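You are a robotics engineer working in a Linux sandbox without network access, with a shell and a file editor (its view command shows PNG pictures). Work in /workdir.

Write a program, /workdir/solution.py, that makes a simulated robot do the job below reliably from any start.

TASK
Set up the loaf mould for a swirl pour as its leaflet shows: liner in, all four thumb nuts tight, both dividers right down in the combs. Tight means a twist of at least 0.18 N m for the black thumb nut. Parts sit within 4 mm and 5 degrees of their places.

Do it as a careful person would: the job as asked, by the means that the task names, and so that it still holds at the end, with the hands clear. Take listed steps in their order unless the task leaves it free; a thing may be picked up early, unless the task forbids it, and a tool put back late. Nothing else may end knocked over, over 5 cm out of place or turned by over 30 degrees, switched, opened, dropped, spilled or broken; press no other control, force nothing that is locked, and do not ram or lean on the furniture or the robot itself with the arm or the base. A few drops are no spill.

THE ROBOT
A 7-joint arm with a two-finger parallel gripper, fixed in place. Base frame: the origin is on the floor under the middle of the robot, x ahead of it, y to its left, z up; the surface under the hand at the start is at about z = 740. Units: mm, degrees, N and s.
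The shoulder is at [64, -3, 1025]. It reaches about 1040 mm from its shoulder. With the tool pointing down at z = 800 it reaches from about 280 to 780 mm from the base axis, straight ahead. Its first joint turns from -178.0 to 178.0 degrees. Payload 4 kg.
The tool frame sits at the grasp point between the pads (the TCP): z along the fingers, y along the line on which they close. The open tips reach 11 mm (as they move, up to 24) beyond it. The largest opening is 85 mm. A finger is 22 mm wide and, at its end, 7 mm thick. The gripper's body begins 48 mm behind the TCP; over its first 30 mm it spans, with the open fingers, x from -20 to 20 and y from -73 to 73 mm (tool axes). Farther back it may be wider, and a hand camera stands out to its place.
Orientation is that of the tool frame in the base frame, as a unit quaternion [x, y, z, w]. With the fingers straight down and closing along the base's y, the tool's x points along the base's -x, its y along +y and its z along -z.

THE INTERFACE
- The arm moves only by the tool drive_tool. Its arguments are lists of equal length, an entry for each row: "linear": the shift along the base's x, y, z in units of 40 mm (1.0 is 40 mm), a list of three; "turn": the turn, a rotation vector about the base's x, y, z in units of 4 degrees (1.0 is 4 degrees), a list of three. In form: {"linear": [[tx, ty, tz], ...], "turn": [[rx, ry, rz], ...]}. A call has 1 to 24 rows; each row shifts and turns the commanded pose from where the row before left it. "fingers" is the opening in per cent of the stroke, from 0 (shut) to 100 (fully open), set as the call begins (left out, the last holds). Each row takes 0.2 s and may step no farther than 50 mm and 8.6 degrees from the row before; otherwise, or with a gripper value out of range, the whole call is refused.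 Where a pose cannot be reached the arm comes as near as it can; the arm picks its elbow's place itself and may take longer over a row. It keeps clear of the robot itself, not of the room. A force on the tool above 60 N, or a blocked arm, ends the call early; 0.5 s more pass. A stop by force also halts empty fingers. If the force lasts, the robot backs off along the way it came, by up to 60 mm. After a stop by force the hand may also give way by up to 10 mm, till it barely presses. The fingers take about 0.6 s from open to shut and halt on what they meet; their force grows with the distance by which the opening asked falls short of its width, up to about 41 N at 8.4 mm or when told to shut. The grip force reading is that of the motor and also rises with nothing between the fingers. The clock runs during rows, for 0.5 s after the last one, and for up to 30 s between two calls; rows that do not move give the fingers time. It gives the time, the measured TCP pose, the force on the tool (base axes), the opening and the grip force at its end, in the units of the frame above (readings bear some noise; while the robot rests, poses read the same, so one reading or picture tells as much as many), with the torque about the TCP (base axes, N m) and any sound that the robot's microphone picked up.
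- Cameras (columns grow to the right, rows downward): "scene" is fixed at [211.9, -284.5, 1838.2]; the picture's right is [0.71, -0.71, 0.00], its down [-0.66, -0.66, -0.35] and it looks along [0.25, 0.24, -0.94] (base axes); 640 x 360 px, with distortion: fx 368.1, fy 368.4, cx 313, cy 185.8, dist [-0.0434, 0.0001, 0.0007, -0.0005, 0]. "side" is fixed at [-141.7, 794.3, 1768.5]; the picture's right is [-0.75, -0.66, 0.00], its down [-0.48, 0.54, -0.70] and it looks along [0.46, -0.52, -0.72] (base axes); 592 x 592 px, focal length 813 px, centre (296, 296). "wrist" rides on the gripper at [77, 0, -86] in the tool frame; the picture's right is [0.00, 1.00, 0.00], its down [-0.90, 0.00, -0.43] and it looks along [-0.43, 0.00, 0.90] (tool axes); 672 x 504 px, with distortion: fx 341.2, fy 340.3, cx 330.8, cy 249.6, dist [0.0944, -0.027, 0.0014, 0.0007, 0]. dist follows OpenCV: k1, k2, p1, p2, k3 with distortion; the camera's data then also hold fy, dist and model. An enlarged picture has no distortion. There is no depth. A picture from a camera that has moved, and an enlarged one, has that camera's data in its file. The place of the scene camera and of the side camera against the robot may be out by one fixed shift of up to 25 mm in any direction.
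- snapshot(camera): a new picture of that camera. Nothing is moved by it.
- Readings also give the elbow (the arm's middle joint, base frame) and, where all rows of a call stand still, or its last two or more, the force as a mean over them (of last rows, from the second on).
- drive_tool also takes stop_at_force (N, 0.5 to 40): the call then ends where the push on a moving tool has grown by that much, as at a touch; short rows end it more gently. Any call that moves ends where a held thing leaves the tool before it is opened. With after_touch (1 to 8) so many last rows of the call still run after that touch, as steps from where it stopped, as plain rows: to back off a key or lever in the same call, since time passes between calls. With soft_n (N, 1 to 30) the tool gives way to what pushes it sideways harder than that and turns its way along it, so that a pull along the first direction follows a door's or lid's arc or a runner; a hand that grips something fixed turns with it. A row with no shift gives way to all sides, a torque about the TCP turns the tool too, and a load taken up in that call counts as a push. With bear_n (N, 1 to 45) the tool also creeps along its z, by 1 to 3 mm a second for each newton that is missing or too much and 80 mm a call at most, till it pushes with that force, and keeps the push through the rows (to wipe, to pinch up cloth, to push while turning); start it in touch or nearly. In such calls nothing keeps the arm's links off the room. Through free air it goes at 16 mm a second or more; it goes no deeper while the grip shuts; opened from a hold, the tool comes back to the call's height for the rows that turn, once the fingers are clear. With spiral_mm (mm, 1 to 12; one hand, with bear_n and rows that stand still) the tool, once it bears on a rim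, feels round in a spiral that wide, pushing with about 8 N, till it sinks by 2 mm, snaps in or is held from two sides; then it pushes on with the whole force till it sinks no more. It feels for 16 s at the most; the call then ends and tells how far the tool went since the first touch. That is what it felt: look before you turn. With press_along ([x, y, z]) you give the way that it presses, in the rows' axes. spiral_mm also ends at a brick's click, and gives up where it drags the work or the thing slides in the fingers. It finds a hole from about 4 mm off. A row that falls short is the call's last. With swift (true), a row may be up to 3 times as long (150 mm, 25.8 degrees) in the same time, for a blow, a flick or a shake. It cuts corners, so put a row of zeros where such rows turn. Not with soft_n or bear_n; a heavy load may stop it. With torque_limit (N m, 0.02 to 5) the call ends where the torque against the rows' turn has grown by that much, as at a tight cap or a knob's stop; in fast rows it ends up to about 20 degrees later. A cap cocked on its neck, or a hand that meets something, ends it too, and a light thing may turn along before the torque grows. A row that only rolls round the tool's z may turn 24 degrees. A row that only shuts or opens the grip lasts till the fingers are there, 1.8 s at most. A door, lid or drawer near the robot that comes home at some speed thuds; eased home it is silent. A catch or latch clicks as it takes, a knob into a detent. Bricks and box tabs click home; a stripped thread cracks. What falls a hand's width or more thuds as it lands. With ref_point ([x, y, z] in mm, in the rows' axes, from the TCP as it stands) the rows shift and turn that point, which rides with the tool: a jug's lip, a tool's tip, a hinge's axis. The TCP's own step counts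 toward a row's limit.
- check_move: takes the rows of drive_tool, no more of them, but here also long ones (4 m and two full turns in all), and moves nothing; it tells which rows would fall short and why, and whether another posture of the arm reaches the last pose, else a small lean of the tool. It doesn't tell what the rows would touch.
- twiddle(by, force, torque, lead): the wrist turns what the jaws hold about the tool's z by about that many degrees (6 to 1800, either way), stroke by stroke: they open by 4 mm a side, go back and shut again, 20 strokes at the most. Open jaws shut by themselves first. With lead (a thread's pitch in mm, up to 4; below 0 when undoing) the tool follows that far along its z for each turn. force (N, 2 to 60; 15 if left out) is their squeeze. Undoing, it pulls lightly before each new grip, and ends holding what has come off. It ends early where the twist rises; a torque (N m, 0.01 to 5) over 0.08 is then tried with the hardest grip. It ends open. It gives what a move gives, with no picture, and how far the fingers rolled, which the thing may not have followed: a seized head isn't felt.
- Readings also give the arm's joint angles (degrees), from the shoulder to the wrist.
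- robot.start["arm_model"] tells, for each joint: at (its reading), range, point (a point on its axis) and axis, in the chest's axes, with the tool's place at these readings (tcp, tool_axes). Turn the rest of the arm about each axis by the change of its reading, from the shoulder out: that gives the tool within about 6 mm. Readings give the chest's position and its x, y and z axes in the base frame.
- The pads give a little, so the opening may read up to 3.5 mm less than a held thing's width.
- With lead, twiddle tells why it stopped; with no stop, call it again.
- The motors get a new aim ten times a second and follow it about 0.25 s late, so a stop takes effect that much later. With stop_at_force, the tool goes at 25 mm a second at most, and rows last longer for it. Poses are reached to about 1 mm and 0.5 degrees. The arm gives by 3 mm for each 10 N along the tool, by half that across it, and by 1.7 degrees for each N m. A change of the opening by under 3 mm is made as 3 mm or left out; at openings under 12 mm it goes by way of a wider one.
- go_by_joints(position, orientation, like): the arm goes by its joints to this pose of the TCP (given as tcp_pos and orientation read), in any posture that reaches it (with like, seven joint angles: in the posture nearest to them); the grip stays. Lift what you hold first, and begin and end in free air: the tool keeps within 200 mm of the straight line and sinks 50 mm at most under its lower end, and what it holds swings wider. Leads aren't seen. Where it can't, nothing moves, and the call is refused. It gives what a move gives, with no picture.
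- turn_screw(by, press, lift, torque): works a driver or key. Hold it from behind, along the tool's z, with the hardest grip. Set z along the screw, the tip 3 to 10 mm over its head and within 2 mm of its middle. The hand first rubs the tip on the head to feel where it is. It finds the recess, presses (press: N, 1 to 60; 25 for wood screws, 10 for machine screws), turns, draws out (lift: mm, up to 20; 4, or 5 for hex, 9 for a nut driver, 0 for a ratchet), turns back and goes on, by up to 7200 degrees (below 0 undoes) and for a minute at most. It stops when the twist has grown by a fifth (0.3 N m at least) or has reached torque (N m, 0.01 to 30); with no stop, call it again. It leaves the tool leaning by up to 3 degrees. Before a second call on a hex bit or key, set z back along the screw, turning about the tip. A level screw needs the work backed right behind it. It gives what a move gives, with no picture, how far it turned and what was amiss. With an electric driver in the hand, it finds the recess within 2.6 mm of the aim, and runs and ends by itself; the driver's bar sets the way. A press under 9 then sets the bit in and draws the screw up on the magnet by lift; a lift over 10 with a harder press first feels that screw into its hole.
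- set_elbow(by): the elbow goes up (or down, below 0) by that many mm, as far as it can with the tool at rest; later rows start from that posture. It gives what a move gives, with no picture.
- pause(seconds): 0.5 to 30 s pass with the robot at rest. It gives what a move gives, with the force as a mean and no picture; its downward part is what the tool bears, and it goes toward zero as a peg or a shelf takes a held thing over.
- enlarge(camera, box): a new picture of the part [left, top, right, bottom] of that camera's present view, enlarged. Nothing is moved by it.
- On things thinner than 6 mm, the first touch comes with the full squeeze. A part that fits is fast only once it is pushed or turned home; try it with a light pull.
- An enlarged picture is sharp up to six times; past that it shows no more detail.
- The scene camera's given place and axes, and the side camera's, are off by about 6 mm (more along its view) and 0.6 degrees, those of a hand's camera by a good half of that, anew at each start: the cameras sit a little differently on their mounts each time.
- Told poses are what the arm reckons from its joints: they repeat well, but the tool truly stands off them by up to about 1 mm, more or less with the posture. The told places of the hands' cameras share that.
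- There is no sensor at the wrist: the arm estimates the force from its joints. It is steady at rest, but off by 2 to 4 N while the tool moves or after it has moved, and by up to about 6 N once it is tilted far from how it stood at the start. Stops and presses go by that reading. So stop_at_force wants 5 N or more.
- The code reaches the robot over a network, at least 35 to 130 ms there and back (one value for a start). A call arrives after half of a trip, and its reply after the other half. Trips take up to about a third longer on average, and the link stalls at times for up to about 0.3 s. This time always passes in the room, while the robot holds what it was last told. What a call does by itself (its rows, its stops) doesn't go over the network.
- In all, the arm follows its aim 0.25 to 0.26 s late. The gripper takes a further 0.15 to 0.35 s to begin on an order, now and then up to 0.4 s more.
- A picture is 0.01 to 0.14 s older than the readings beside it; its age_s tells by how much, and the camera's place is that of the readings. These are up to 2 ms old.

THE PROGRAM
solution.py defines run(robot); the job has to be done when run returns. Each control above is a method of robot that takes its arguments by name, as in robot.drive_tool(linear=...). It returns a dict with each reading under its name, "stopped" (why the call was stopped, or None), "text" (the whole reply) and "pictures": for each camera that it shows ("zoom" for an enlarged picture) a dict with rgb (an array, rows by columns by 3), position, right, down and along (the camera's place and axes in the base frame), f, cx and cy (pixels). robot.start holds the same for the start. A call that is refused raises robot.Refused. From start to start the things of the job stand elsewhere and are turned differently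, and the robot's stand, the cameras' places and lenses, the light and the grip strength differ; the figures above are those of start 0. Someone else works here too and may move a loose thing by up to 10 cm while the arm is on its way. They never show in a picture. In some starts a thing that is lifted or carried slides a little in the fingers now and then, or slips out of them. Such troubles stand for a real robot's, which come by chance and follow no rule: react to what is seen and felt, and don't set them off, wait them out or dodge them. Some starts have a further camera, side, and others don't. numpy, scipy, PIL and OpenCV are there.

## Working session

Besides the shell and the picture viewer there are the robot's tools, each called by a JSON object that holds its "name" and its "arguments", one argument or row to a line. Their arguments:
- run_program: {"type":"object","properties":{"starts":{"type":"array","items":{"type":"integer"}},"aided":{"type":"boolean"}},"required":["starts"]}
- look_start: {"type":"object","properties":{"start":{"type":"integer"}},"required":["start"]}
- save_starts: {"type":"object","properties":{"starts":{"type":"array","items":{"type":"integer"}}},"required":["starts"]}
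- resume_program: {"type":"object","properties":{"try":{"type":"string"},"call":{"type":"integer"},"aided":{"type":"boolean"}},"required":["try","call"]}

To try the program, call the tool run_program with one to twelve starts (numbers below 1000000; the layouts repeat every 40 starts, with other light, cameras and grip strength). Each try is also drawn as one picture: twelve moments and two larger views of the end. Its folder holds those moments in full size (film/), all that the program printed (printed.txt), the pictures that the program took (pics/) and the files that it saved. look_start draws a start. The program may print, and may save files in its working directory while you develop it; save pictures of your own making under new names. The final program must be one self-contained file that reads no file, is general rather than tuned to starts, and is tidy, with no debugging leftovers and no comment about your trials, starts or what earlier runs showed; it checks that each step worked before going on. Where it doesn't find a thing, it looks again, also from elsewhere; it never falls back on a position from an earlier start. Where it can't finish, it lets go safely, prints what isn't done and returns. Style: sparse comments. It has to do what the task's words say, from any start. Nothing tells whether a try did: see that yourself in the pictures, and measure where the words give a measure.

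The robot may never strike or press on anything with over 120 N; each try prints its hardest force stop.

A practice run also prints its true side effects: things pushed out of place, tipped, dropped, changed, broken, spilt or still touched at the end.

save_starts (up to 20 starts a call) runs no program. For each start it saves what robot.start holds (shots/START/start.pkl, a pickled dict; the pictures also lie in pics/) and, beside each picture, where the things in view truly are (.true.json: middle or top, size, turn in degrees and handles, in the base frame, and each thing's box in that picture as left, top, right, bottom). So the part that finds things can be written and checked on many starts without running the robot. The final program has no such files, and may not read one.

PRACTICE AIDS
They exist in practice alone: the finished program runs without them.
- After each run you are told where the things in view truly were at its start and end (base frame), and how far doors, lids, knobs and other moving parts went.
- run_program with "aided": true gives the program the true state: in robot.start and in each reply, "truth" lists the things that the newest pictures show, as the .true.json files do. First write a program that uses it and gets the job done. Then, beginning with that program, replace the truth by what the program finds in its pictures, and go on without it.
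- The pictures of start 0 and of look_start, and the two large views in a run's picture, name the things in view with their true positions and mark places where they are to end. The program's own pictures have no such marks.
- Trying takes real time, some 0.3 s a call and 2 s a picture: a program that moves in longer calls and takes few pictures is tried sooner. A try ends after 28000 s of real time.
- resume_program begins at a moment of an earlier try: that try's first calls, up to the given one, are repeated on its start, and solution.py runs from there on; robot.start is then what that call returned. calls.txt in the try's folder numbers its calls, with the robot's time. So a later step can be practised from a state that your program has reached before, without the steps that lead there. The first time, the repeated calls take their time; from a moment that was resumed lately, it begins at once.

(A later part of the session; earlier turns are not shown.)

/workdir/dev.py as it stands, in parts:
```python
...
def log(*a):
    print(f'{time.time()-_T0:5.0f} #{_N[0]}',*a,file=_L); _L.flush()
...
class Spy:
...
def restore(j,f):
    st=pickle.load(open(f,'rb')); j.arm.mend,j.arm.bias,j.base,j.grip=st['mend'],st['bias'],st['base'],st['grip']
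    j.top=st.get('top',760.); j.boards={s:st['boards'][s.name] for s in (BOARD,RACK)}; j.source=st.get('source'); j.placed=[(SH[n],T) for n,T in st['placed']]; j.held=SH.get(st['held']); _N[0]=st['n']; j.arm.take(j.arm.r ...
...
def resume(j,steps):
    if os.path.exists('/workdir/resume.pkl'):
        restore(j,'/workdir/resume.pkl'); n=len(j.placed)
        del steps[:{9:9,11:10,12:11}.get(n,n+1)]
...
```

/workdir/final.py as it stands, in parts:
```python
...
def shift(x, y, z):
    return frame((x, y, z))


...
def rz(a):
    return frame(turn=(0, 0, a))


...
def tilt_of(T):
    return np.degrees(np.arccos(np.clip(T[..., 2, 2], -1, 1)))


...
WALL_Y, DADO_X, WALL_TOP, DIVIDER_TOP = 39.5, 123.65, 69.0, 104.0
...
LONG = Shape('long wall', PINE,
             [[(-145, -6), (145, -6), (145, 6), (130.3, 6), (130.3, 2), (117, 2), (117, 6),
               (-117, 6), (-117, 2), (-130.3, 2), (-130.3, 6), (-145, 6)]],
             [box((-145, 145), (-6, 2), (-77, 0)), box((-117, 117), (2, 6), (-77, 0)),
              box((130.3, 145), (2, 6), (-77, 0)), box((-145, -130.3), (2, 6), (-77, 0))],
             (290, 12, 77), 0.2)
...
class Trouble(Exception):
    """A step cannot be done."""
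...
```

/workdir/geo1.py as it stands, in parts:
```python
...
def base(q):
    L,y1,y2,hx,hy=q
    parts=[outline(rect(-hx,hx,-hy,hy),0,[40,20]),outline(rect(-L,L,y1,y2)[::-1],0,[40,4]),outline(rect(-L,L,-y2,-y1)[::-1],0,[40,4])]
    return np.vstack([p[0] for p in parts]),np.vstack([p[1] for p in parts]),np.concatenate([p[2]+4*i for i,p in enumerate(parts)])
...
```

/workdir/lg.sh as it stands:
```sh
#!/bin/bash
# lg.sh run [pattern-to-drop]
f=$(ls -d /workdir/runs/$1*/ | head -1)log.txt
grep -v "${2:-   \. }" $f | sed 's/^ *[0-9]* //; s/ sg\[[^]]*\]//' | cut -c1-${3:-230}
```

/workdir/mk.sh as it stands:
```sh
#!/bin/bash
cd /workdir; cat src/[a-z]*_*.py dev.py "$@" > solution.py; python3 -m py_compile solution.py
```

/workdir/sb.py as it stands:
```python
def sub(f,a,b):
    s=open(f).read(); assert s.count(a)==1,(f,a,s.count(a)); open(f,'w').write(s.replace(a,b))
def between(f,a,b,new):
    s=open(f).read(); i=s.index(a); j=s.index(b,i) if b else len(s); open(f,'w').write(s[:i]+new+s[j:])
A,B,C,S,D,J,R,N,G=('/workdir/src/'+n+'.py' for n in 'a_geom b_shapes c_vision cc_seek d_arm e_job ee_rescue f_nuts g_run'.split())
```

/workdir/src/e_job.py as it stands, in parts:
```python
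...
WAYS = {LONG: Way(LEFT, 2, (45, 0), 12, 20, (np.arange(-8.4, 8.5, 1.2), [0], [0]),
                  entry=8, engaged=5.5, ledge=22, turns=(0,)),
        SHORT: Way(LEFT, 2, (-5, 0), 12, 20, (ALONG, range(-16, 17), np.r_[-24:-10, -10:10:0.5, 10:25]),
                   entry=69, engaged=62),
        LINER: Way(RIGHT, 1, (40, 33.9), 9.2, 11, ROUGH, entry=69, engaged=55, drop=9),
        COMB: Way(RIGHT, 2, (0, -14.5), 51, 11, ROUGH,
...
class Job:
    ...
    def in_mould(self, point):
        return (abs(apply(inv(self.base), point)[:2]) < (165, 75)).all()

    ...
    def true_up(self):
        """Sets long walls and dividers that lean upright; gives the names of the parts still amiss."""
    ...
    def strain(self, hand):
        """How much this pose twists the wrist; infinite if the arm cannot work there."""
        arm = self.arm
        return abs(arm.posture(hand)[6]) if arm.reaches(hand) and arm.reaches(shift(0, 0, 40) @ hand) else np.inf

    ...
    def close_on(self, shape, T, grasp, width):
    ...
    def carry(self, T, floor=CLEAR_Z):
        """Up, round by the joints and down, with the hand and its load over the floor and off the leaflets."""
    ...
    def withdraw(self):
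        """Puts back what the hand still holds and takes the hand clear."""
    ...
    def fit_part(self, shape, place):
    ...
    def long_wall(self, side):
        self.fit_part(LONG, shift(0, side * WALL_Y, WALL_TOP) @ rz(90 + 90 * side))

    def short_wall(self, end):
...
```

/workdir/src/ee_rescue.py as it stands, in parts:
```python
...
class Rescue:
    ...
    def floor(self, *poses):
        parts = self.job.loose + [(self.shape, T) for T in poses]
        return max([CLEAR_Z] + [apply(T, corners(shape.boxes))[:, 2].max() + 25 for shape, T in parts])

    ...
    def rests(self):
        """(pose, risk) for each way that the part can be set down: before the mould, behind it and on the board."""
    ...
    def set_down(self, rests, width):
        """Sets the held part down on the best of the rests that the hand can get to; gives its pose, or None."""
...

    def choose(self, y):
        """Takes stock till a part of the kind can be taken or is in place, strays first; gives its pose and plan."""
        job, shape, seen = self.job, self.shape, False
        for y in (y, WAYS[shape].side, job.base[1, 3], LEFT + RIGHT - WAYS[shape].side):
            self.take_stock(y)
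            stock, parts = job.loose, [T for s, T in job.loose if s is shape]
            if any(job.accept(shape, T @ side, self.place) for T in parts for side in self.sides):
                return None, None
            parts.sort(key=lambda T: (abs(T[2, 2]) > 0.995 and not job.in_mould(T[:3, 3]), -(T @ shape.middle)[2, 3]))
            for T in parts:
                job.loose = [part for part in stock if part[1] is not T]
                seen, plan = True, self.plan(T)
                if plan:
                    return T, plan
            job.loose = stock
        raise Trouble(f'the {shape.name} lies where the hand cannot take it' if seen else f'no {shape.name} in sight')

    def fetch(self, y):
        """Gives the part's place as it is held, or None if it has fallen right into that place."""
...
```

```bash
cd /workdir && cp final_v1.py solution.py && for s in 205 137 138; do echo "=== $s"; ./lg.sh 045_start$s '   \. \|cand\|again\|SAVE' 170 | grep -n 'SHOVE\|FIND\|AMISS\|TROUBLE\|SLIP\|ASKEW\|NUDGE\|STRAI\|ALL DONE\|plan\b.*of' | cut -c1-120; done
```

```text
=== 205
5:#38 AMISS []
17:#79 AMISS []
18:#85 SHOVE 1 -16.00028048209346 None
23:#105 FIND MOULD
34:#112 SLIPPED long wall
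47:#139   plan 0 of 2806 rests 0 best 0 usual True inf+0.0 w12.0 slant 91 [45.    0.   42.69][180.   0.   0.]
76:#192   plan 0 of 2806 rests 0 best 0 usual True inf+0.0 w12.0 slant 89 [45.    0.   42.69][180.   0.   0.]
89:#217   plan 0 of 2806 rests 0 best 0 usual True inf+0.0 w12.0 slant 92 [45.    0.   42.69][180.   0.   0.]
90:#217 TROUBLE Trouble('the long wall lies where the hand cannot take it')
=== 137
5:#38 AMISS []
17:#79 AMISS []
18:#85 SHOVE 1 15.460639640213165 None
23:#105 FIND MOULD
42:#138 SHOVE 1 -18.41131592424108 None
46:#147 FIND MOULD
63:#159 AMISS []
75:#208 AMISS []
85:#257 SHOVE 1 -23.03889106838468 None
89:#266 FIND MOULD
106:#278 AMISS []
119:#318 AMISS []
120:#324 SHOVE 1 14.049307418782805 None
126:#345 FIND MOULD
156:#375 AMISS []
157:#381 SHOVE 1 9.052341863387035 None
170:#421 AMISS []
222:#583 AMISS []
223:#589 SHOVE 1 34.996495164011776 None
232:#619 FIND MOULD
300:#755 AMISS []
313:#802 AMISS []
314:#808 SHOVE 0 -9.813094021745693 None
329:#858 AMISS []
330:#858 ALL DONE
=== 138
5:#42 AMISS []
17:#84 AMISS []
18:#90 SHOVE 1 14.525007404202874 None
23:#110 FIND MOULD
44:#144 AMISS []
45:#150 SHOVE 1 -6.535950549122212 None
55:#202 SHOVE 1 -12.626988482713944 None
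59:#212 AMISS []
71:#261 AMISS []
81:#300 SHOVE 0 14.82177541541645 None
85:#309 AMISS []
98:#348 AMISS []
99:#354 SHOVE 1 9.794044802170301 None
113:#397 AMISS []
114:#403 SHOVE 1 -15.372664623979146 None
171:#599 SHOVE 1 17.42028757007921 None
175:#608 FIND MOULD
196:#621 AMISS []
245:#771 SHOVE 1 -24.70412116652009 None
249:#781 FIND MOULD
270:#793 AMISS []
283:#840 AMISS []
297:#887 AMISS []
298:#887 ALL DONE
```

```bash
cd /workdir && ./lg.sh 045_start205 '   \. ' 190 | sed -n '20,140p'
```

```text
#72 placed long wall [0.36 0.8  0.22][-0.85 -0.15 -0.02] [609.95 -128.62 828.96 y90.00 t0.90] sh0.90/203 TRUTH [-0.5 -0.5 -0.5] tilt 0/0.9 yaw 90.0
#72 SAVE done1 72
#79   mould [ 0.24 -0.11  0.26][ 0.06  0.07 -0.04] 0.93/437 x0.91 False 4 TRUTH [-1.3 -0.6]
#79   mould [-0.1   0.04 -0.06][-0.03 -0.03 -0.01] 1.00/290 x0.97 True 5 TRUTH [-1.2 -0.6]
#79   again long wall [ 0.3  -0.15  0.05] 0.78/146 TRUTH [-0.8 -0.8 -0.5] tilt 0/0.1 yaw 90.0 [41]
#79 AMISS []
#85 SHOVE 1 -16.00028048209346 None
#94   cand long wall 0.75 [525.88 275.77 827.98 y0.47 t0.08] sh0.95/177
#94   cand long wall 0.43 [758.73 110.48 828.15 y93.43 t0.04] sh0.52/105
#94   cand long wall 0.36 [523.19 181.40 827.87 y-179.57 t0.06] sh0.32/177
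#94   cand long wall 0.35 [483.64 85.46 827.82 y0.91 t0.10] sh0.34/135
#94   cand long wall 0.33 [524.23 132.84 828.26 y179.69 t0.07] sh0.28/128
#98 hover long wall [524.96 275.65 828.01 y0.53 t0.10] sh0.97/70
#102 SAVE held1 102
#105   mould [ 1.45 -1.23  0.21][-0.02 -0.   -0.17] 0.33/137 x0.32 False 4 TRUTH [ -2.6 -12.4]
#105   mould [ 1.98 -6.76  0.19][ 0.   -0.01 -1.54] 0.31/134 x0.31 False 6 TRUTH [-3. -7.]
#105   mould [-0.   -1.29  0.19][-0.   -0.   -0.08] 0.47/49 x0.40 True 4 TRUTH [ -1.2 -12.4]
#105 FIND MOULD
#111   mould [-0.16 -3.42  0.17][-0.01 -0.   -0.09] 0.32/295 x0.19 False 4 TRUTH [ -1.  -10.2]
#111   mould [-0.18 -4.97  0.16][-0.   -0.   -0.09] 0.38/194 x0.18 True 4 TRUTH [-1.  -8.7]
#111   mould [ -0.08 -13.38   0.15][-0.01 -0.    0.06] 0.79/292 x0.70 False 4 TRUTH [-1.1 -0.3]
#111   mould [ -0.12 -13.4    0.11][-0.   -0.01  0.05] 0.96/178 x0.93 True 4 TRUTH [-1.1 -0.3]
#111   mould [  0.26 107.58   0.07][-0.01  0.    0.02] 0.27/249 x0.22 False 4 TRUTH [  -1.5 -121.2]
#111   mould [ -0.05 107.56   0.15][-0.   -0.    0.04] 0.41/128 x0.24 True 4 TRUTH [  -1.2 -121.2]
#111   mould [ -0.08 -13.38   0.15][-0.01 -0.    0.06] 0.79/292 x0.70 False 4 TRUTH [-1.1 -0.3]
#111   mould [ -0.12 -13.4    0.11][-0.   -0.01  0.05] 0.96/178 x0.93 True 4 TRUTH [-1.1 -0.3]
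#111   mould [ 151.17 -149.34    0.19][-0.   -0.    3.39] 0.22/187 x0.14 False 4 TRUTH [-144.1  144.5]
#111   mould [ 150.08 -151.38    0.19][-0.   -0.    2.69] 0.05/92 x0.06 True 4 TRUTH [-144.6  144.7]
#112 SLIPPED long wall
#112 SAVE slip112 112
#116 carried [0.35 0.1  0.26][-0.25  0.15  0.07] [-46.  17.  -0.  88. -18.  61.  52.] [-49.0, 17.1, -4.6, 87.9, -16.1, 59.8, 50.9]
#120 carried [0.07 0.33 0.28][ 0.04 -0.21 -0.22] [-30.   6.  -0. 101. -14.  54.  37.] [-37.7, 6.9, -8.1, 100.8, -12.1, 53.9, 35.6]
#125 carried [-0.7   0.26 -0.1 ][ 0.18 -0.21 -0.32] [ -8.   1.  -0. 108.  -4.  50.  11.] [-24.5, 1.0, -15.6, 107.2, -4.2, 50.3, 11.4]
#129 carried [-0.31  0.41  0.48][-0.1   0.33 -0.12] [-5. 28. -0. 67. -1. 74.  5.] [-13.1, 29.1, -14.2, 67.2, 7.0, 74.2, 0.0]
#133 carried [ 0.01 -0.08  0.7 ][ 0.07 -0.24  0.47] [-19.  32.  -0.  60.  -3.  78.  19.] [-25.4, 33.5, -12.9, 59.5, 4.5, 78.2, 14.1]
#137 carried [ 0.58 -0.01 -0.09][-0.46 -0.02 -0.04] [-31.  42.  -0.  43.  -5.  86.  31.] [-34.8, 42.6, -11.6, 42.7, 3.8, 86.1, 26.9]
#139   mould [ 0.22 -0.44  0.27][ 0.05 -0.04 -0.1 ] 0.63/1793 x0.55 False 4 TRUTH [-1.3  0.2]
#139      cand long wall 242 0.90/610 [ 624.51 -128.02  791.29][-0.35 -0.31 89.93]
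#139      cand liner 374 0.86/1025 [ 551.74 -373.43  787.55][ 0.43 -0.2  -0.02]
#139   stock liner 374 0.86/1025 [ 551.74 -373.43  787.55][ 0.43 -0.2  -0.02] TRUTH [ 0.3 -1.6 -0.5] tilt 0/0.5 yaw -90.0
#139      cand comb 124 0.77/457 [ 634.78 -471.14  757.92][ 1.62  0.17 -0.23]
#139   stock comb 124 0.77/457 [ 634.78 -471.14  757.92][ 1.62  0.17 -0.23] TRUTH [ 0.2 -1.9  0.1] tilt 0/1.6 yaw -90.0
#139      cand comb 90 0.76/343 [ 468.55 -471.36  756.99][ 1.12 -0.5   0.06]
#139   stock comb 90 0.76/343 [ 468.55 -471.36  756.99][ 1.12 -0.5   0.06] TRUTH [ 0.5 -1.6  1. ] tilt 0/1.2 yaw -90.0
#139      cand long wall 291 0.97/614 [ 574.04 -126.93  766.54][-69.36 -70.87  69.78]
#139   stock long wall 291 0.97/614 [ 574.04 -126.93  766.54][-69.36 -70.87  69.78] TRUTH [-1.1  0.5  0.1] tilt 90/90.9 yaw -89.0
#139      cand long wall 282 0.97/595 [ 574.04 -126.94  766.54][-69.35 -70.85  69.79]
#139      cand long wall 70 0.64/495 [573.28 -96.88 767.11][-70.59 -72.25  68.78]
#139   spots
#139   plan 0 of 2806 rests 0 best 0 usual True inf+0.0 w12.0 slant 91 [45.    0.   42.69][180.   0.   0.]
#143 carried [ 0.36  0.15 -0.82][ 0.11 -0.32  0.02] [ 23.   4.   0. 104.  11.  52. -29.] [22.6, 3.9, -0.3, 104.0, 10.4, 52.5, -27.8]
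#147 carried [ 0.27  0.71 -0.22][-0.09  0.15 -0.13] [ 41.  13.   0.  93.  17.  58. -48.] [36.1, 13.2, -5.8, 93.0, 18.7, 58.4, -49.2]
#151 carried [-0.53 -0.53  0.49][-0.23  0.15 -0.04] [ 52.  26.   0.  75.  19.  67. -58.] [48.5, 26.0, -6.6, 74.8, 22.6, 67.6, -60.6]
#155 carried [ 0.56 -0.4   0.16][ 0.   -0.24  0.  ] [ 37.  51.   0.  26.   6.  96. -36.] [35.4, 51.6, -8.2, 24.3, 12.8, 96.6, -37.7]
#159 carried [0.04 0.32 0.7 ][ 0.01 -0.24 -0.11] [ 27.  38.   0.  50.   5.  83. -27.] [22.7, 38.8, -9.5, 49.7, 10.8, 83.5, -30.1]
#163 carried [ 0.47 -0.28 -0.04][ 0.12 -0.13 -0.1 ] [ 14.  31.   0.  64.   3.  76. -15.] [8.8, 31.3, -9.8, 62.8, 8.0, 76.8, -17.8]
#165   mould [-0.28  0.23 -0.56][-0.02  0.01 -0.01] 0.62/804 x0.50 False 4 TRUTH [-1. -0.]
#165      cand short wall 193 0.89/500 [592.42  83.21 785.95][ 0.08 -0.07  0.29]
#165   stock short wall 193 0.89/500 [592.42  83.21 785.95][ 0.08 -0.07  0.29] TRUTH [ 0.6 -1.2 -0.9] tilt 0/0.1 yaw -90.0
#165      cand short wall 119 0.80/394 [462.41  81.66 785.65][-0.77 -0.41  0.52]
#165   stock short wall 119 0.80/394 [462.41  81.66 785.65][-0.77 -0.41  0.52] TRUTH [ 0.6 -0.7 -0.7] tilt 0/0.9 yaw -90.0
#165      cand divider 254 0.94/576 [526.61 179.42 801.16][-1.96 -0.02  0.45]
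#165   stock divider 254 0.94/576 [526.61 179.42 801.16][-1.96 -0.02  0.45] TRUTH [ 0.4 -0.4 -0.2] tilt 2/2.0 yaw 0.0
#165      cand divider 226 0.92/545 [527.06 134.44 801.21][-1.89 -0.18  0.44]
#165   stock divider 226 0.92/545 [527.06 134.44 801.21][-1.89 -0.18  0.44] TRUTH [-0.1 -0.4 -0.2] tilt 2/1.9 yaw 0.0
#165   spots
#168 carried [-0.09  0.2   0.39][-0.16 -0.1   0.2 ] [-41.  13.  -0.  93. -17.  58.  48.] [-46.4, 13.2, -6.8, 93.1, -14.5, 57.4, 45.8]
#172 carried [ 0.67  0.8  -0.21][ 0.36  0.15 -0.05] [-23.   4.  -0. 104. -11.  52.  29.] [-34.6, 4.2, -11.3, 104.0, -10.3, 52.0, 28.4]
#177 carried [-0.56  0.02  0.87][0.23 0.26 0.04] [  0.   0.   0. 108.   0.  50.  -0.] [-20.5, 0.5, -20.2, 108.0, -0.2, 49.3, 0.5]
#182 carried [-0.79  0.27  0.74][-0.15 -0.02  0.45] [ 0. 28.  0. 68.  0. 74. -0.] [-0.2, 28.1, -0.4, 67.8, 0.4, 74.1, -0.6]
#186 carried [-0.42  0.19 -0.17][ 0.12 -0.13 -0.1 ] [-14.  31.  -0.  64.  -3.  76.  15.] [-14.4, 30.6, 0.1, 63.4, -2.7, 76.5, 15.1]
#190 carried [-0.26 -0.21 -0.07][-0.59 -0.02  0.18] [-27.  38.  -0.  51.  -5.  83.  27.] [-26.3, 37.8, 0.9, 50.8, -4.6, 82.3, 27.0]
#192   mould [ 0.19 -0.29  0.44][ 0.02 -0.01 -0.  ] 0.62/1837 x0.55 False 4 TRUTH [-1.2  0.3]
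#192      cand long wall 260 0.86/717 [ 624.63 -128.31  791.04][-0.41 -0.41 89.92]
#192      cand short wall 152 0.94/347 [592.6   83.16 786.02][-0.25 -0.25  0.58]
#192   stock short wall 152 0.94/347 [592.6   83.16 786.02][-0.25 -0.25  0.58] TRUTH [ 0.4 -1.2 -1. ] tilt 0/0.4 yaw -90.0
#192      cand short wall 123 0.92/292 [462.68  82.2  786.24][ 0.25 -0.18  0.4 ]
#192   stock short wall 123 0.92/292 [462.68  82.2  786.24][ 0.25 -0.18  0.4 ] TRUTH [ 0.3 -1.2 -1.2] tilt 0/0.3 yaw -90.0
#192      cand liner 280 0.83/845 [ 551.77 -374.08  787.11][-0.08 -0.23  0.01]
#192   stock liner 280 0.83/845 [ 551.77 -374.08  787.11][-0.08 -0.23  0.01] TRUTH [ 0.2 -0.9 -0.1] tilt 0/0.2 yaw -90.0
#192      cand comb 111 0.76/434 [ 634.61 -471.02  758.29][ 1.39  0.31 -0.35]
#192   stock comb 111 0.76/434 [ 634.61 -471.02  758.29][ 1.39  0.31 -0.35] TRUTH [ 0.4 -2.  -0.2] tilt 0/1.4 yaw -90.0
#192      cand comb 76 0.74/318 [ 468.54 -471.17  757.53][ 1.3   0.13 -0.28]
#192   stock comb 76 0.74/318 [ 468.54 -471.17  757.53][ 1.3   0.13 -0.28] TRUTH [ 0.5 -1.8  0.5] tilt 0/1.3 yaw -90.0
#192      cand divider 154 0.96/334 [527.22 134.84 800.9 ][-1.61 -0.02  0.48]
#192   stock divider 154 0.96/334 [527.22 134.84 800.9 ][-1.61 -0.02  0.48] TRUTH [-0.2 -0.8  0.1] tilt 2/1.6 yaw 0.0
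#192      cand divider 52 0.77/190 [526.91 179.43 799.95][-2.71  0.34  0.74]
#192   stock divider 52 0.77/190 [526.91 179.43 799.95][-2.71  0.34  0.74] TRUTH [ 0.1 -0.5  1. ] tilt 2/2.7 yaw 0.0
#192      cand long wall 266 0.97/564 [ 574.11 -127.07  766.34][-69.13  67.73 -68.77]
#192   stock long wall 266 0.97/564 [ 574.11 -127.07  766.34][-69.13  67.73 -68.77] TRUTH [ 0.9  0.3 -0.1] tilt 90/89.1 yaw -89.0
#192   spots
#192   plan 0 of 2806 rests 0 best 0 usual True inf+0.0 w12.0 slant 89 [45.    0.   42.69][180.   0.   0.]
#195 carried [ 0.04  0.29 -0.53][ 0.09 -0.1   0.13] [-60.  43.  -0.  45. -19.  82.  61.] [-61.7, 43.4, -4.2, 43.6, -16.0, 81.9, 59.7]
#199 carried [ 0.41  0.28 -0.03][ 0.33 -0.1  -0.52] [-53.  26.  -0.  75. -19.  67.  58.] [-56.2, 26.3, -5.7, 73.9, -15.9, 67.0, 56.5]
#203 carried [-0.64  0.31  0.53][0.   0.26 0.  ] [-41.  13.  -0.  93. -17.  58.  48.] [-47.5, 13.3, -7.5, 93.4, -15.0, 57.1, 46.8]
#207 carried [-0.02 -0.04  0.26][-0.01 -0.13  0.11] [-27.  38.  -0.  50.  -5.  83.  27.] [-28.5, 38.5, -3.6, 49.7, -2.1, 83.0, 25.9]
#211 carried [-0.12 -0.71  0.72][-0.43 -0.02 -0.38] [-37.  51.  -0.  26.  -6.  96.  36.] [-37.9, 50.5, -3.1, 26.5, -3.1, 94.7, 36.0]
#215 carried [-0.89  0.47  0.6 ][ 0.03 -0.48 -0.34] [-45.  51.  -0.  26.  -7.  96.  44.] [-46.2, 51.5, -3.6, 24.3, -3.8, 97.3, 43.8]
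#217   mould [ 0.14 -0.12  0.13][-0.02  0.08  0.03] 0.65/1348 x0.55 False 4 TRUTH [-1.4  0.4]
#217      cand long wall 229 0.85/646 [ 624.82 -128.41  791.33][-0.54 -0.36 89.92]
#217      cand liner 457 0.89/1178 [ 551.98 -373.85  787.74][-0.02 -0.31 -0.03]
#217   stock liner 457 0.89/1178 [ 551.98 -373.85  787.74][-0.02 -0.31 -0.03] TRUTH [ 0.  -1.2 -0.7] tilt 0/0.3 yaw -90.0
#217      cand comb 188 0.72/855 [ 634.81 -471.09  758.34][ 1.71 -0.19 -0.07]
#217   stock comb 188 0.72/855 [ 634.81 -471.09  758.34][ 1.71 -0.19 -0.07] TRUTH [ 0.2 -1.9 -0.3] tilt 0/1.7 yaw -90.0
#217      cand comb 184 0.76/709 [ 468.78 -471.11  757.5 ][ 1.46 -0.47 -0.02]
#217   stock comb 184 0.76/709 [ 468.78 -471.11  757.5 ][ 1.46 -0.47 -0.02] TRUTH [ 0.2 -1.9  0.6] tilt 0/1.5 yaw -90.0
#217      cand long wall 82 0.66/526 [ 574.48 -138.92  766.67][-69.81 -71.49  69.56]
#217   stock long wall 82 0.66/526 [ 574.48 -138.92  766.67][-69.81 -71.49  69.56] TRUTH [10.9  0.7  0.2] tilt 90/91.6 yaw -89.0
#217      cand long wall 56 0.62/460 [ 574.51 -149.09  770.99][-64.92  70.35 -63.93]
#217   spots [ 613.37 -568.    757.  ] [ 565.37 -556.    757.  ] [ 511.37 -560.    757.  ] [ 449.37 -548.    757.  ]
#217   plan 0 of 2806 rests 0 best 0 usual True inf+0.0 w12.0 slant 92 [45.    0.   42.69][180.   0.   0.]
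#217 TROUBLE Trouble('the long wall lies where the hand cannot take it')
```

```bash
cd /workdir && for f in runs/0[234]*/log.txt; do d=$(dirname $f); a=$(grep -c 'SLIPPED' $f); b=$(grep -c ' DROP ' $f); t=$(grep -h 'TROUBLE' $f | cut -c7-90); n=$(grep -c 'SAVE done' $f); if [ $a -gt 0 -o -n "$t" ]; then echo "${d:5} done$n drops$b slips: $(grep -h SLIPPED $f | sed 's/.*SLIPPED //' | tr '\n' ',') $t"; fi; done; ls -d runs/0[234]*/ | wc -l
```

```text
026_start0 done8 drops0 slips:  #343 TROUBLE a thumb nut is not on its rod
026_start16 done8 drops0 slips:  #394 TROUBLE a thumb nut is not on its rod
026_start21 done8 drops0 slips:  #396 TROUBLE a thumb nut is not on its rod
026_start25 done7 drops0 slips:  #251 TROUBLE the comb does not go in
026_start29 done2 drops0 slips:  #112 TROUBLE the long wall does not go in
026_start3 done8 drops0 slips:  #343 TROUBLE a thumb nut is not on its rod
027_start0 done7 drops0 slips:  #427 TROUBLE a thumb nut does not go over its rod
027_start22 done6 drops0 slips:  #248 TROUBLE no comb in sight
027_start25 done10 drops0 slips: long wall, #776 TROUBLE the divider is out of reach
027_start29 done10 drops0 slips:  #740 TROUBLE could not take the divider
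027_start3 done9 drops0 slips:  #667 TROUBLE the divider does not go in
027_start42 done9 drops0 slips:  #670 TROUBLE the divider does not go in
027_start45 done11 drops0 slips: long wall,nut, 
027_start47 done3 drops0 slips: short wall, #186 TROUBLE the short wall is out of reach
028_start25 done7 drops0 slips:  #362 TROUBLE Trouble('the divider does not go in')
028_start3 done8 drops0 slips:  #385 TROUBLE Trouble('the divider does not go in')
028_start47 done3 drops0 slips: short wall, #157 TROUBLE Trouble('the short wall is out of reach')
028_start50 done2 drops0 slips: long wall, #187 TROUBLE Trouble('the mould is not in sight')
028_start53 done3 drops0 slips: short wall, #216 TROUBLE Trouble('could not take the short wall')
029_start25 done0 drops0 slips: long wall, #146 TROUBLE Trouble('no long wall in sight')
029_start45 done9 drops0 slips: comb, #655 TROUBLE Trouble('the divider does not go in')
029_start47 done4 drops0 slips: liner, #326 TROUBLE Trouble('no liner in sight')
029_start50 done2 drops0 slips:  #209 TROUBLE Trouble('the mould is not in sight')
030_start62 done0 drops0 slips:  #231 TROUBLE Trouble('the long wall does not stay in its place')
030_start70 done5 drops2 slips: short wall, 
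030_start72 done1 drops0 slips:  #95 TROUBLE Trouble('the long wall is out of reach')
030_start76 done0 drops0 slips:  #148 TROUBLE Trouble('no long wall in sight')
031_start62 done11 drops0 slips: long wall, 
031_start72 done11 drops0 slips: nut, 
031_start84 done4 drops0 slips:  #250 TROUBLE no liner in sight
031_start89 done1 drops0 slips: long wall, #113 TROUBLE no long wall in sight
031_start93 done0 drops0 slips: long wall, #141 TROUBLE could not take the long wall
032_start101 done6 drops6 slips: long wall,long wall,short wall,short wall,liner,comb,comb, 
032_start102 done4 drops3 slips: long wall,long wall,short wall, #534 TROUBLE Trouble('the mould is not in sight')
032_start103 done7 drops6 slips: long wall,long wall,short wall,short wall,liner,comb, 
033_start105 done7 drops0 slips:  #337 TROUBLE row 1 steps farther than a row can; nothing moved
034_start110 done3 drops0 slips: short wall,short wall, #596 TROUBLE no short wall in sight
034_start111 done7 drops0 slips:  #534 TROUBLE a thumb nut does not go over its rod
034_start112 done7 drops0 slips: nut, 
034_start113 done7 drops0 slips:  #452 TROUBLE a thumb nut does not go over its rod
034_start114 done7 drops0 slips:  #414 TROUBLE a thumb nut is not down on its comb
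034_start117 done7 drops0 slips: liner, 
034_start118 done7 drops0 slips: nut, 
037_start110 done11 drops0 slips: long wall, 
042_start132 done11 drops0 slips: long wall,short wall,nut, 
042_start134 done11 drops0 slips: nut, 
042_start135 done11 drops0 slips: long wall, 
042_start140 done11 drops0 slips: long wall,short wall,nut, 
045_start205 done1 drops0 slips: long wall, #217 TROUBLE Trouble('the long wall lies where the hand cannot take it')
117
```

```bash
cd /workdir && cat t19.py; cat src/cc_seek.py | head -60; cat rl.sh; cat strip.py
```

```text
# offline stock + plan on the deliberate drops
exec(open('/workdir/ld.py').read())
import sys
src=open('/workdir/dev.py').read().replace("_L=open('log.txt','w')","_L=sys.stdout"); exec(src)
def mkarm(s):
    st=pickle.load(open(f'/workdir/shots/{s%40}/start.pkl','rb')); a=Arm.__new__(Arm); model=st['arm_model']; joints=np.array(model['point'])
    a.shoulder=np.array(st['chest position'])+(*joints[0,:2],joints[1,2]); a.upper,a.fore=norm(joints[3]-joints[1]),norm(joints[5]-joints[3]); a.wrist=norm(model['tcp']-joints[5]); return a
class R: pass
LW=lambda s: shift(0,s*WALL_Y,WALL_TOP)@rz(90+90*s)
P={LONG:LW(1),SHORT:shift(DADO_X,0,69)@rz(90),LINER:shift(0,0,73),COMB:shift(ROD_X,0,83)@rz(-90),DIVIDER:shift(0,10,103)}
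def mkjob(f):
    d=pickle.load(open(f,'rb')); s=int(re.search(r'start(\d+)',f)[1])
    j=Job.__new__(Job); j.arm=mkarm(s); j.arm.robot=R(); j.arm.robot.truth=d['truth']; j.base=d['base']; j.top=j.base[2,3]; j.placed=[(SH[n],T) for n,T in d['placed']]; j.loose=[]; j.held=None
    c=f'/workdir/v/boards{s}.pkl'
    if 'boards' in d: pickle.dump(d['boards'],open(c,'wb'))
    if not os.path.exists(c):
        fs=sorted(glob.glob(os.path.dirname(f)+'/view*.pkl')); views=[getview(os.path.dirname(f),int(g[-8:-4])) for g in fs]; out={}
        for shape,y in ((RACK,LEFT),(BOARD,RIGHT)):
            vs=sorted([v for v in views if v.hand[2,3]>1030],key=lambda v:abs(v.hand[1,3]-y))[:4]
            _,T=search(shape,vs,751,(500,y),220,np.arange(-45,45,1.5),1)[0]; fit=Fit([(shape,SAME)],T,vs,(3,3,.3,.1,.1,2)); print(shape.name,pf(fit))
            out[shape.name]=fit.T if fit.share>.35 else shift(j.base[0,3],j.base[1,3]+(325 if y>0 else -325),751)
        pickle.dump(out,open(c,'wb'))
    b=pickle.load(open(c,'rb')); j.boards={s:b[s.name] for s in (BOARD,RACK)}
    return j,d
if __name__=='__main__':
  for f in sorted(glob.glob(sys.argv[1])):
    j,d=mkjob(f); shape=SH[d['shape']]; views=[getview(os.path.dirname(f),n) for n in d['views']]
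    print('=====',f[14:-4],shape.name); r=Rescue(j,shape,d.get('place',P[shape])); log('grasps',len(r.grasps))
    draw=lambda *a:0; j.check_mould(views); r.sort_out(views,d['c']); pickle.dump(([(s.name,T) for s,T in j.loose],r.spots),open(f+'.stock','wb'))
    stock=j.loose
    for s,T in stock:
        if s is shape:
            j.loose=[p for p in stock if p[1] is not T]; r.plan(T)

HUES = {LONG: ((.01, .04), (.16, .25)), SHORT: ((.01, .04), (.16, .25)), LINER: ((.05, -.7), (.6, -.06)),
        COMB: ((.2, -.08), (.9, .09)), DIVIDER: ((-.04, -.05), (.045, .07))}


def hue_mask(view, shape):
    """Where the picture has the shape's colour, by its shares of red over green and of green over blue."""
    rgb = cv2.GaussianBlur(view.rgb.astype(np.float32), (0, 0), 1) + 3
    hue, (least, most) = -np.diff(rgb) / rgb.sum(2, keepdims=True), HUES[shape]
    return ((hue > least) & (hue < most)).all(2).astype(np.uint8)


def near_edges(view, solids):
    """Where the picture would show an edge of the solids."""
    mask, pairs = np.zeros(view.rgb.shape[:2], np.uint8), [(i, i + k) for i in range(8) for k in (1, 2, 4) if not i & k]
    for T, boxes, _ in solids:
        ends = apply(T, corners(boxes)).reshape(-1, 8, 3)[:, pairs].reshape(-1, 2, 3)
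        lines = view.project(np.linspace(ends[:, 0], ends[:, 1], 9, axis=1))
        cv2.polylines(mask, np.rint(lines).astype(np.int32), False, 1, 2)
    return mask


def picture_edges(view, mask):
    """The straight edges that lie partly within a picture's mask, each as the rays to its two ends."""
    lines = []
    for mix, offset in (((.4, .4, .2), 0), ((.7, -.7, 0), 100)):
        grey = np.clip(cv2.GaussianBlur(view.rgb @ np.float32(mix), (0, 0), 0.7) + offset, 0, 255).astype(np.uint8)
        found = cv2.createLineSegmentDetector().detect(grey)[0]
        lines += [] if found is None else list(found.reshape(-1, 2, 2))
    lines = np.array(lines).reshape(-1, 2, 2)
    i, j = np.linspace(lines[:, 0], lines[:, 1], 12)[2:-2].astype(int).T
    lines = lines[(norm(lines[:, 1] - lines[:, 0]) > 16) & ((mask > view.hand_mask(3))[j, i].mean(1) > 0.3)]
    if not len(lines):
        return np.zeros((0, 2, 3))
    flat = cv2.undistortPoints(((lines - view.centre) / view.f).reshape(-1, 1, 2), np.eye(3), view.dist)
    return np.dstack([flat.reshape(-1, 2, 2), np.ones((len(lines), 2))]) @ view.cam[:3, :3].T


def within(points, solids, margin):
    out = np.zeros(points.shape[:-1], bool)
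    for T, boxes, *_ in solids:
        local = apply(inv(T), points)[..., None, :]
        out |= ((local > boxes[:, 0] - margin) & (local < boxes[:, 1] + margin)).all(-1).any(-1)
    return out


def edges_in_space(views, masks, maps, region, known, longest, count=30):
    """The clearest straight edges (pairs of points) in the region that are no part of the known solids."""
    rays = [picture_edges(view, mask > near_edges(view, known)) for view, mask in zip(views, masks)]
    edges, worths = [], []
    for i, j in itertools.combinations(range(len(views)), 2):
        eyes = views[i].cam[:3, 3], views[j].cam[:3, 3]
        m, n = (unit(np.cross(r[:, 0], r[:, 1])) for r in (rays[i], rays[j]))
        a, b = np.nonzero(abs(m @ n.T) < 0.99)
        cuts = (*eyes, rays[i][a], n[b]), (*eyes[::-1], rays[j][b], m[a])
        ends = np.concatenate([eye + r * ((plane @ (other - eye))[:, None] / (r * plane[:, None]).sum(2))[..., None]
                               for eye, other, r, plane in cuts], 1)
        ends = ends[within(ends, [region], 0).all(1)]
        way = unit(ends[:, 1] - ends[:, 0])
        reach = (ends * way[:, None]).sum(2)
#!/bin/bash
# rescue log
for d in /workdir/runs/$1*/; do echo "== $d"; grep -E "${2:-DROP|SLIP|ASKEW|plan|closer|in hand|rest|down|TROUBLE|SAVE done|ALL DONE|stock|carried}" $d/log.txt | python3 -c "
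import sys,re,numpy as np
cur=''
for l in sys.stdin:
    l=re.sub(r'\s+',' ',l).replace('[ ','[').replace(' ]',']').strip()
    m=re.search(r'(DROP|SLIPPED) (\w+)',l)
    if m: cur=m[2]
    if 'SLIPPED' in l and prev.find('DROP')>=0: continue
    prev=l
    if 'carried' in l:
        a=[float(x) for x in re.findall(r'-?\d+\.?\d*',l.split('carried')[1])[:6]]
        if max(map(abs,a))<2.5: continue
    if 'stock' in l:
        e=re.search(r'TRUTH \[(.*?)\] tilt (\d+)',l)
        if e and max(abs(float(x)) for x in e[1].split())<3 and int(e[2])<3: continue
    l=re.sub(r'(\d\.\d)\d+',r'\1',l) if 'closer' in l or 'down' in l or 'rest' in l else l
    print(l.split(' ',1)[1][:${3:-190}])
"; done
import glob,re
out=[]
for f in sorted(glob.glob('/workdir/src/[a-z]*_*.py')):
    for l in open(f).read().rstrip('\n').split('\n'):
        if re.match(r'\s*(log\(|draw\(|save\(|resume\(|DBG|pickle\.dump|robot = Spy|hue = hue_share|if [^:]*: log\()',l): continue
        out.append(l.replace('Refused as e:','Refused:'))
    out.append('')
s='\n'.join(out)
s=re.sub(r'\n{4,}','\n\n\n',s); s=re.sub(r'([^\n])\n\n# ----',r'\1\n\n\n# ----',s)
open('/workdir/final.py','w').write(s)
```

```bash
cd /workdir && python3 - <<'E'
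from sb import *
sub(R,'''    def choose(self, y):
''','''    def make_way(self):
        """Stands the fitted long wall aside, as no finger gets between it and one that lies on the base."""
        log('MAKE WAY')
        job, way = self.job, WAYS[LONG]
        T = job.base @ job.placed[0][1]
        grasp = min(way.grasps, key=lambda grasp: job.strain(T @ grasp))
        job.carry(shift(0, 0, 70) @ T @ grasp, self.floor())
        if not job.close_on(LONG, T, grasp, way.width):
            return False
        job.placed.pop()
        self.set_down([(risk, pose) for pose, risk in self.rests() if tilt_of(pose) < 5], way.width)
        return True

    def choose(self, y):
''')
sub(R,'''            job.loose = stock
        raise''','''            job.loose = stock
            if shape is LONG and job.placed and any(job.in_mould(T[:3, 3]) for T in parts) and self.make_way():
                return self.choose(job.base[1, 3])
        raise''')
sub(J,'''        self.fit_part(LONG, shift(0, side * WALL_Y, WALL_TOP) @ rz(90 + 90 * side))
''','''        """Fits this wall, and the other one again if it had to make way."""
        count = len(self.placed) + 1
        for side in (side, -side) * 2:
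            self.fit_part(LONG, shift(0, side * WALL_Y, WALL_TOP) @ rz(90 + 90 * side))
            if len(self.placed) == count:
                return
        raise Trouble('the long walls do not stay in their places')
''')
E
sed -n 108,116p runs/045_start205/calls.txt; cp runs/045_start205/st_slip112.pkl resume.pkl
cat > e24.py <<'E'

def run(robot):
    robot=Spy(robot); job=Job(robot)
    restore(job,'/workdir/resume.pkl')
    try:
        job.long_wall(1); log('AMISS',job.true_up())
        log('ALL DONE')
    except (Trouble,Slipped) as e: log('TROUBLE',repr(e)); print(repr(e))
    job.withdraw()
E
./mk.sh e24.py
```

```text
108 189.5 s snapshot
109 191.5 s drive_tool
110 192.6 s pause
111 192.6 s snapshot
112 197.5 s drive_tool
113 200.1 s pause
114 202.4 s drive_tool
115 206.7 s drive_tool
116 207.5 s drive_tool
```

{"name": "resume_program", "arguments": {
  "try": "045_start205",
  "call": 114,
  "aided": true
}}

```text
start 205: the program ran to its end; ended at 1094 s after 446 calls; force stops 0; side effects: none; picture: runs/046_start205/film.png
truly, at the start (base frame, mm): grooved mould base middle [572.0, -130.0, 798.0], turned -90.0 degrees; purple mould liner middle [552.0, -375.0, 787.0], turned -90.0 degrees; long mould wall middle [526.0, 275.0, 789.0], turned 0.0 degrees; short mould wall middle [463.0, 81.0, 785.0], turned -90.0 degrees; red comb clamp middle [469.0, -473.0, 758.0], turned -90.0 degrees; swirl divider middle [527.0, 179.0, 801.0], turned 0.0 degrees; long mould wall middle [526.0, 225.0, 789.0], turned 0.0 degrees; short mould wall middle [593.0, 82.0, 785.0], turned -90.0 degrees; red comb clamp middle [635.0, -473.0, 758.0], turned -90.0 degrees; swirl divider middle [527.0, 133.0, 801.0], turned 0.0 degrees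; black thumb nut middle [447.0, -547.0, 758.0], turned 0.0 degrees; black thumb nut middle [509.0, -559.0, 758.0], turned 80.0 degrees; black thumb nut middle [565.0, -554.0, 758.0], turned -111.0 degrees; black thumb nut middle [612.0, -568.0, 758.0], turned -6.0 degrees; slotted parts board middle [527.0, 177.0, 753.0], turned -90.0 degrees
truly, at the end (base frame, mm): grooved mould base middle [585.0, -130.0, 798.0], turned -90.0 degrees; purple mould liner middle [552.0, -375.0, 787.0], turned -90.0 degrees; long mould wall middle [785.0, -154.0, 823.0], turned 34.0 degrees; short mould wall middle [463.0, 81.0, 785.0], turned -90.0 degrees; red comb clamp middle [469.0, -473.0, 758.0], turned -90.0 degrees; swirl divider middle [527.0, 179.0, 801.0], turned 0.0 degrees; long mould wall middle [546.0, -130.0, 790.0], turned -90.0 degrees; short mould wall middle [593.0, 82.0, 785.0], turned -90.0 degrees; red comb clamp middle [635.0, -473.0, 758.0], turned -90.0 degrees; swirl divider middle [527.0, 134.0, 801.0], turned 0.0 degrees; black thumb nut middle [447.0, -547.0, 758.0], turned 0.0 degrees; black thumb nut middle [509.0, -559.0, 758.0], turned 80.0 degrees; black thumb nut middle [565.0, -554.0, 758.0], turned -111.0 degrees; black thumb nut middle [612.0, -568.0, 758.0], turned -6.0 degrees; fittings board middle [552.0, -450.0, 745.0], turned -90.0 degrees; carton leaflet middle [896.0, -350.0, 873.0], turned -92.0 degrees
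Trouble('no long wall in sight')
```

```bash
cd /workdir && cp final_v1.py solution.py; ./rl.sh 046 'DROP|SLIP|ASKEW|plan|closer|in hand|rest|down|TROUBLE|SAVE done|ALL DONE|stock long|MAKE|FIND|AMISS' 170
```

```text
== /workdir/runs/046_start205/
#195 stock long wall 262 0.97/553 [574.06 -127.13 766.25][-69. 67.64 -68.82] TRUTH [0.9 0.2 -0.1] tilt 90/88.9 yaw -89.0
#195 plan 0 of 2806 rests 0 best 0 usual True inf+0.0 w12.0 slant 89 [45. 0. 42.6][180. 0. 0.]
#195 MAKE WAY
#201 rest [465.2 -128.7 778.6][0. 0. 89.9] 3.8 room 6.0 slant 0
#209 in hand [-0.38 -0.21 -0.29][-0.35 2.69 -0.18] 0.83/194 TRUTH [0. -0.5 2.7] tilt 1/2.4 yaw 90.0
#211 down [0.0 -0.0 -0.4][0.2 0.1 0.1]
#243 stock long wall 298 0.81/974 [574.28 -126.82 766.45][-69.65 68.15 -68.52] TRUTH [1.2 0.5 -0.3] tilt 90/89.7 yaw -89.0
#243 plan 209 of 2806 rests 32 best 2061 usual False 5.9+16.9 w77.0 slant 45 [0. -13.1 0.][41.7 -100.8 -100.8]
#251 closer 1 [0.6 0.0 -0.7][-0. 0.0 0.2] [30, 30, 9, 9] 1.0/61 TRUTH [0.5 0.4 0.4] tilt 90/89.7 yaw -89.0
#255 rest [695.1 -218.5 885.1][-69.3 -69.2 -69.3] 10.9 room 6.0 slant 45
#256 SLIPPED long wall
#284 stock long wall 270 0.78/960 [574.29 -127.56 766.45][-68.68 -71.03 70.39] TRUTH [-1.4 0.4 0.3] tilt 90/90.5 yaw -88.0
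#284 plan 197 of 2806 rests 32 best 2060 usual False 6.0+16.9 w77.0 slant 45 [0. -13.1 0.][-84.9 35.1 -35.1]
#292 closer 1 [-0.5 0.1 0.6][0.1 0.0 -0.1] [30, 30, 9, 9] 1.0/60 TRUTH [-0.9 0.3 -0.3] tilt 90/90.3 yaw -88.0
#296 rest [695.1 -218.5 885.1][69.3 69.2 -69.3] 10.9 room 6.0 slant 45
#307 in hand [-0.67 -0.38 -0.14][-0.01 0.05 0.14] 0.83/88 TRUTH [50.4 0.6 0.6] tilt 90/90.3 yaw -2.0
#307 rest [695.1 -218.5 885.1][46.8 80.8 -46.8] 27.4 room 6.0 slant 45
#315 in hand [2.81 -0.06 3.62][-0.26 1.48 -0.11] 0.72/88 TRUTH [45.5 0.1 -0.] tilt 90/90.3 yaw 22.0
#317 down [-45.2 1.2 -0.1][-0.4 0.0 -1.2]
#320 plan 429 of 2806 rests 32 best 785 usual False 4.1+10.9 w12.0 slant 45 [0. 0. -41.3][-0. 45. 0.]
#335 closer 3 [1.6 0.4 -0.5][0.1 -0.8 -0.1] [-84, -89, -100, -93] 0.2/349 TRUTH [59. 109.8 -11.8] tilt 90/89.1 yaw 34.0
#362 stock long wall 53 0.63/412 [764.23 -160.42 851.5][11.21 95.3 -78.64] TRUTH [5.9 34.3 4.2] tilt 90/86.2 yaw 34.0
#362 plan 24 of 2806 rests 32 best 2246 usual False 10.8+34.2 w77.0 slant 4 [45. -13.1 0.][-84.9 35.1 -35.1]
#373 closer 2 [1.5 0.6 0.5][-0.9 0.3 0.1] [8, 7, -22, -24] 0.5/104 TRUTH [4.5 33.6 4.2] tilt 90/87.1 yaw 34.0
#406 plan 629 of 2806 rests 0 best 0 usual True 0.9+0.0 w12.0 slant 0 [45. 0. 42.6][180. 0. 0.]
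#420 closer 3 [-0.6 0.5 0.5][0.0 -0.1 0.0] [197, 197, 71, 71] 0.9/466 TRUTH [-0.3 -1. -0.9] tilt 0/0.3 yaw 90.0
#446 SAVE done1 446
#556 TROUBLE Trouble('no long wall in sight')
```

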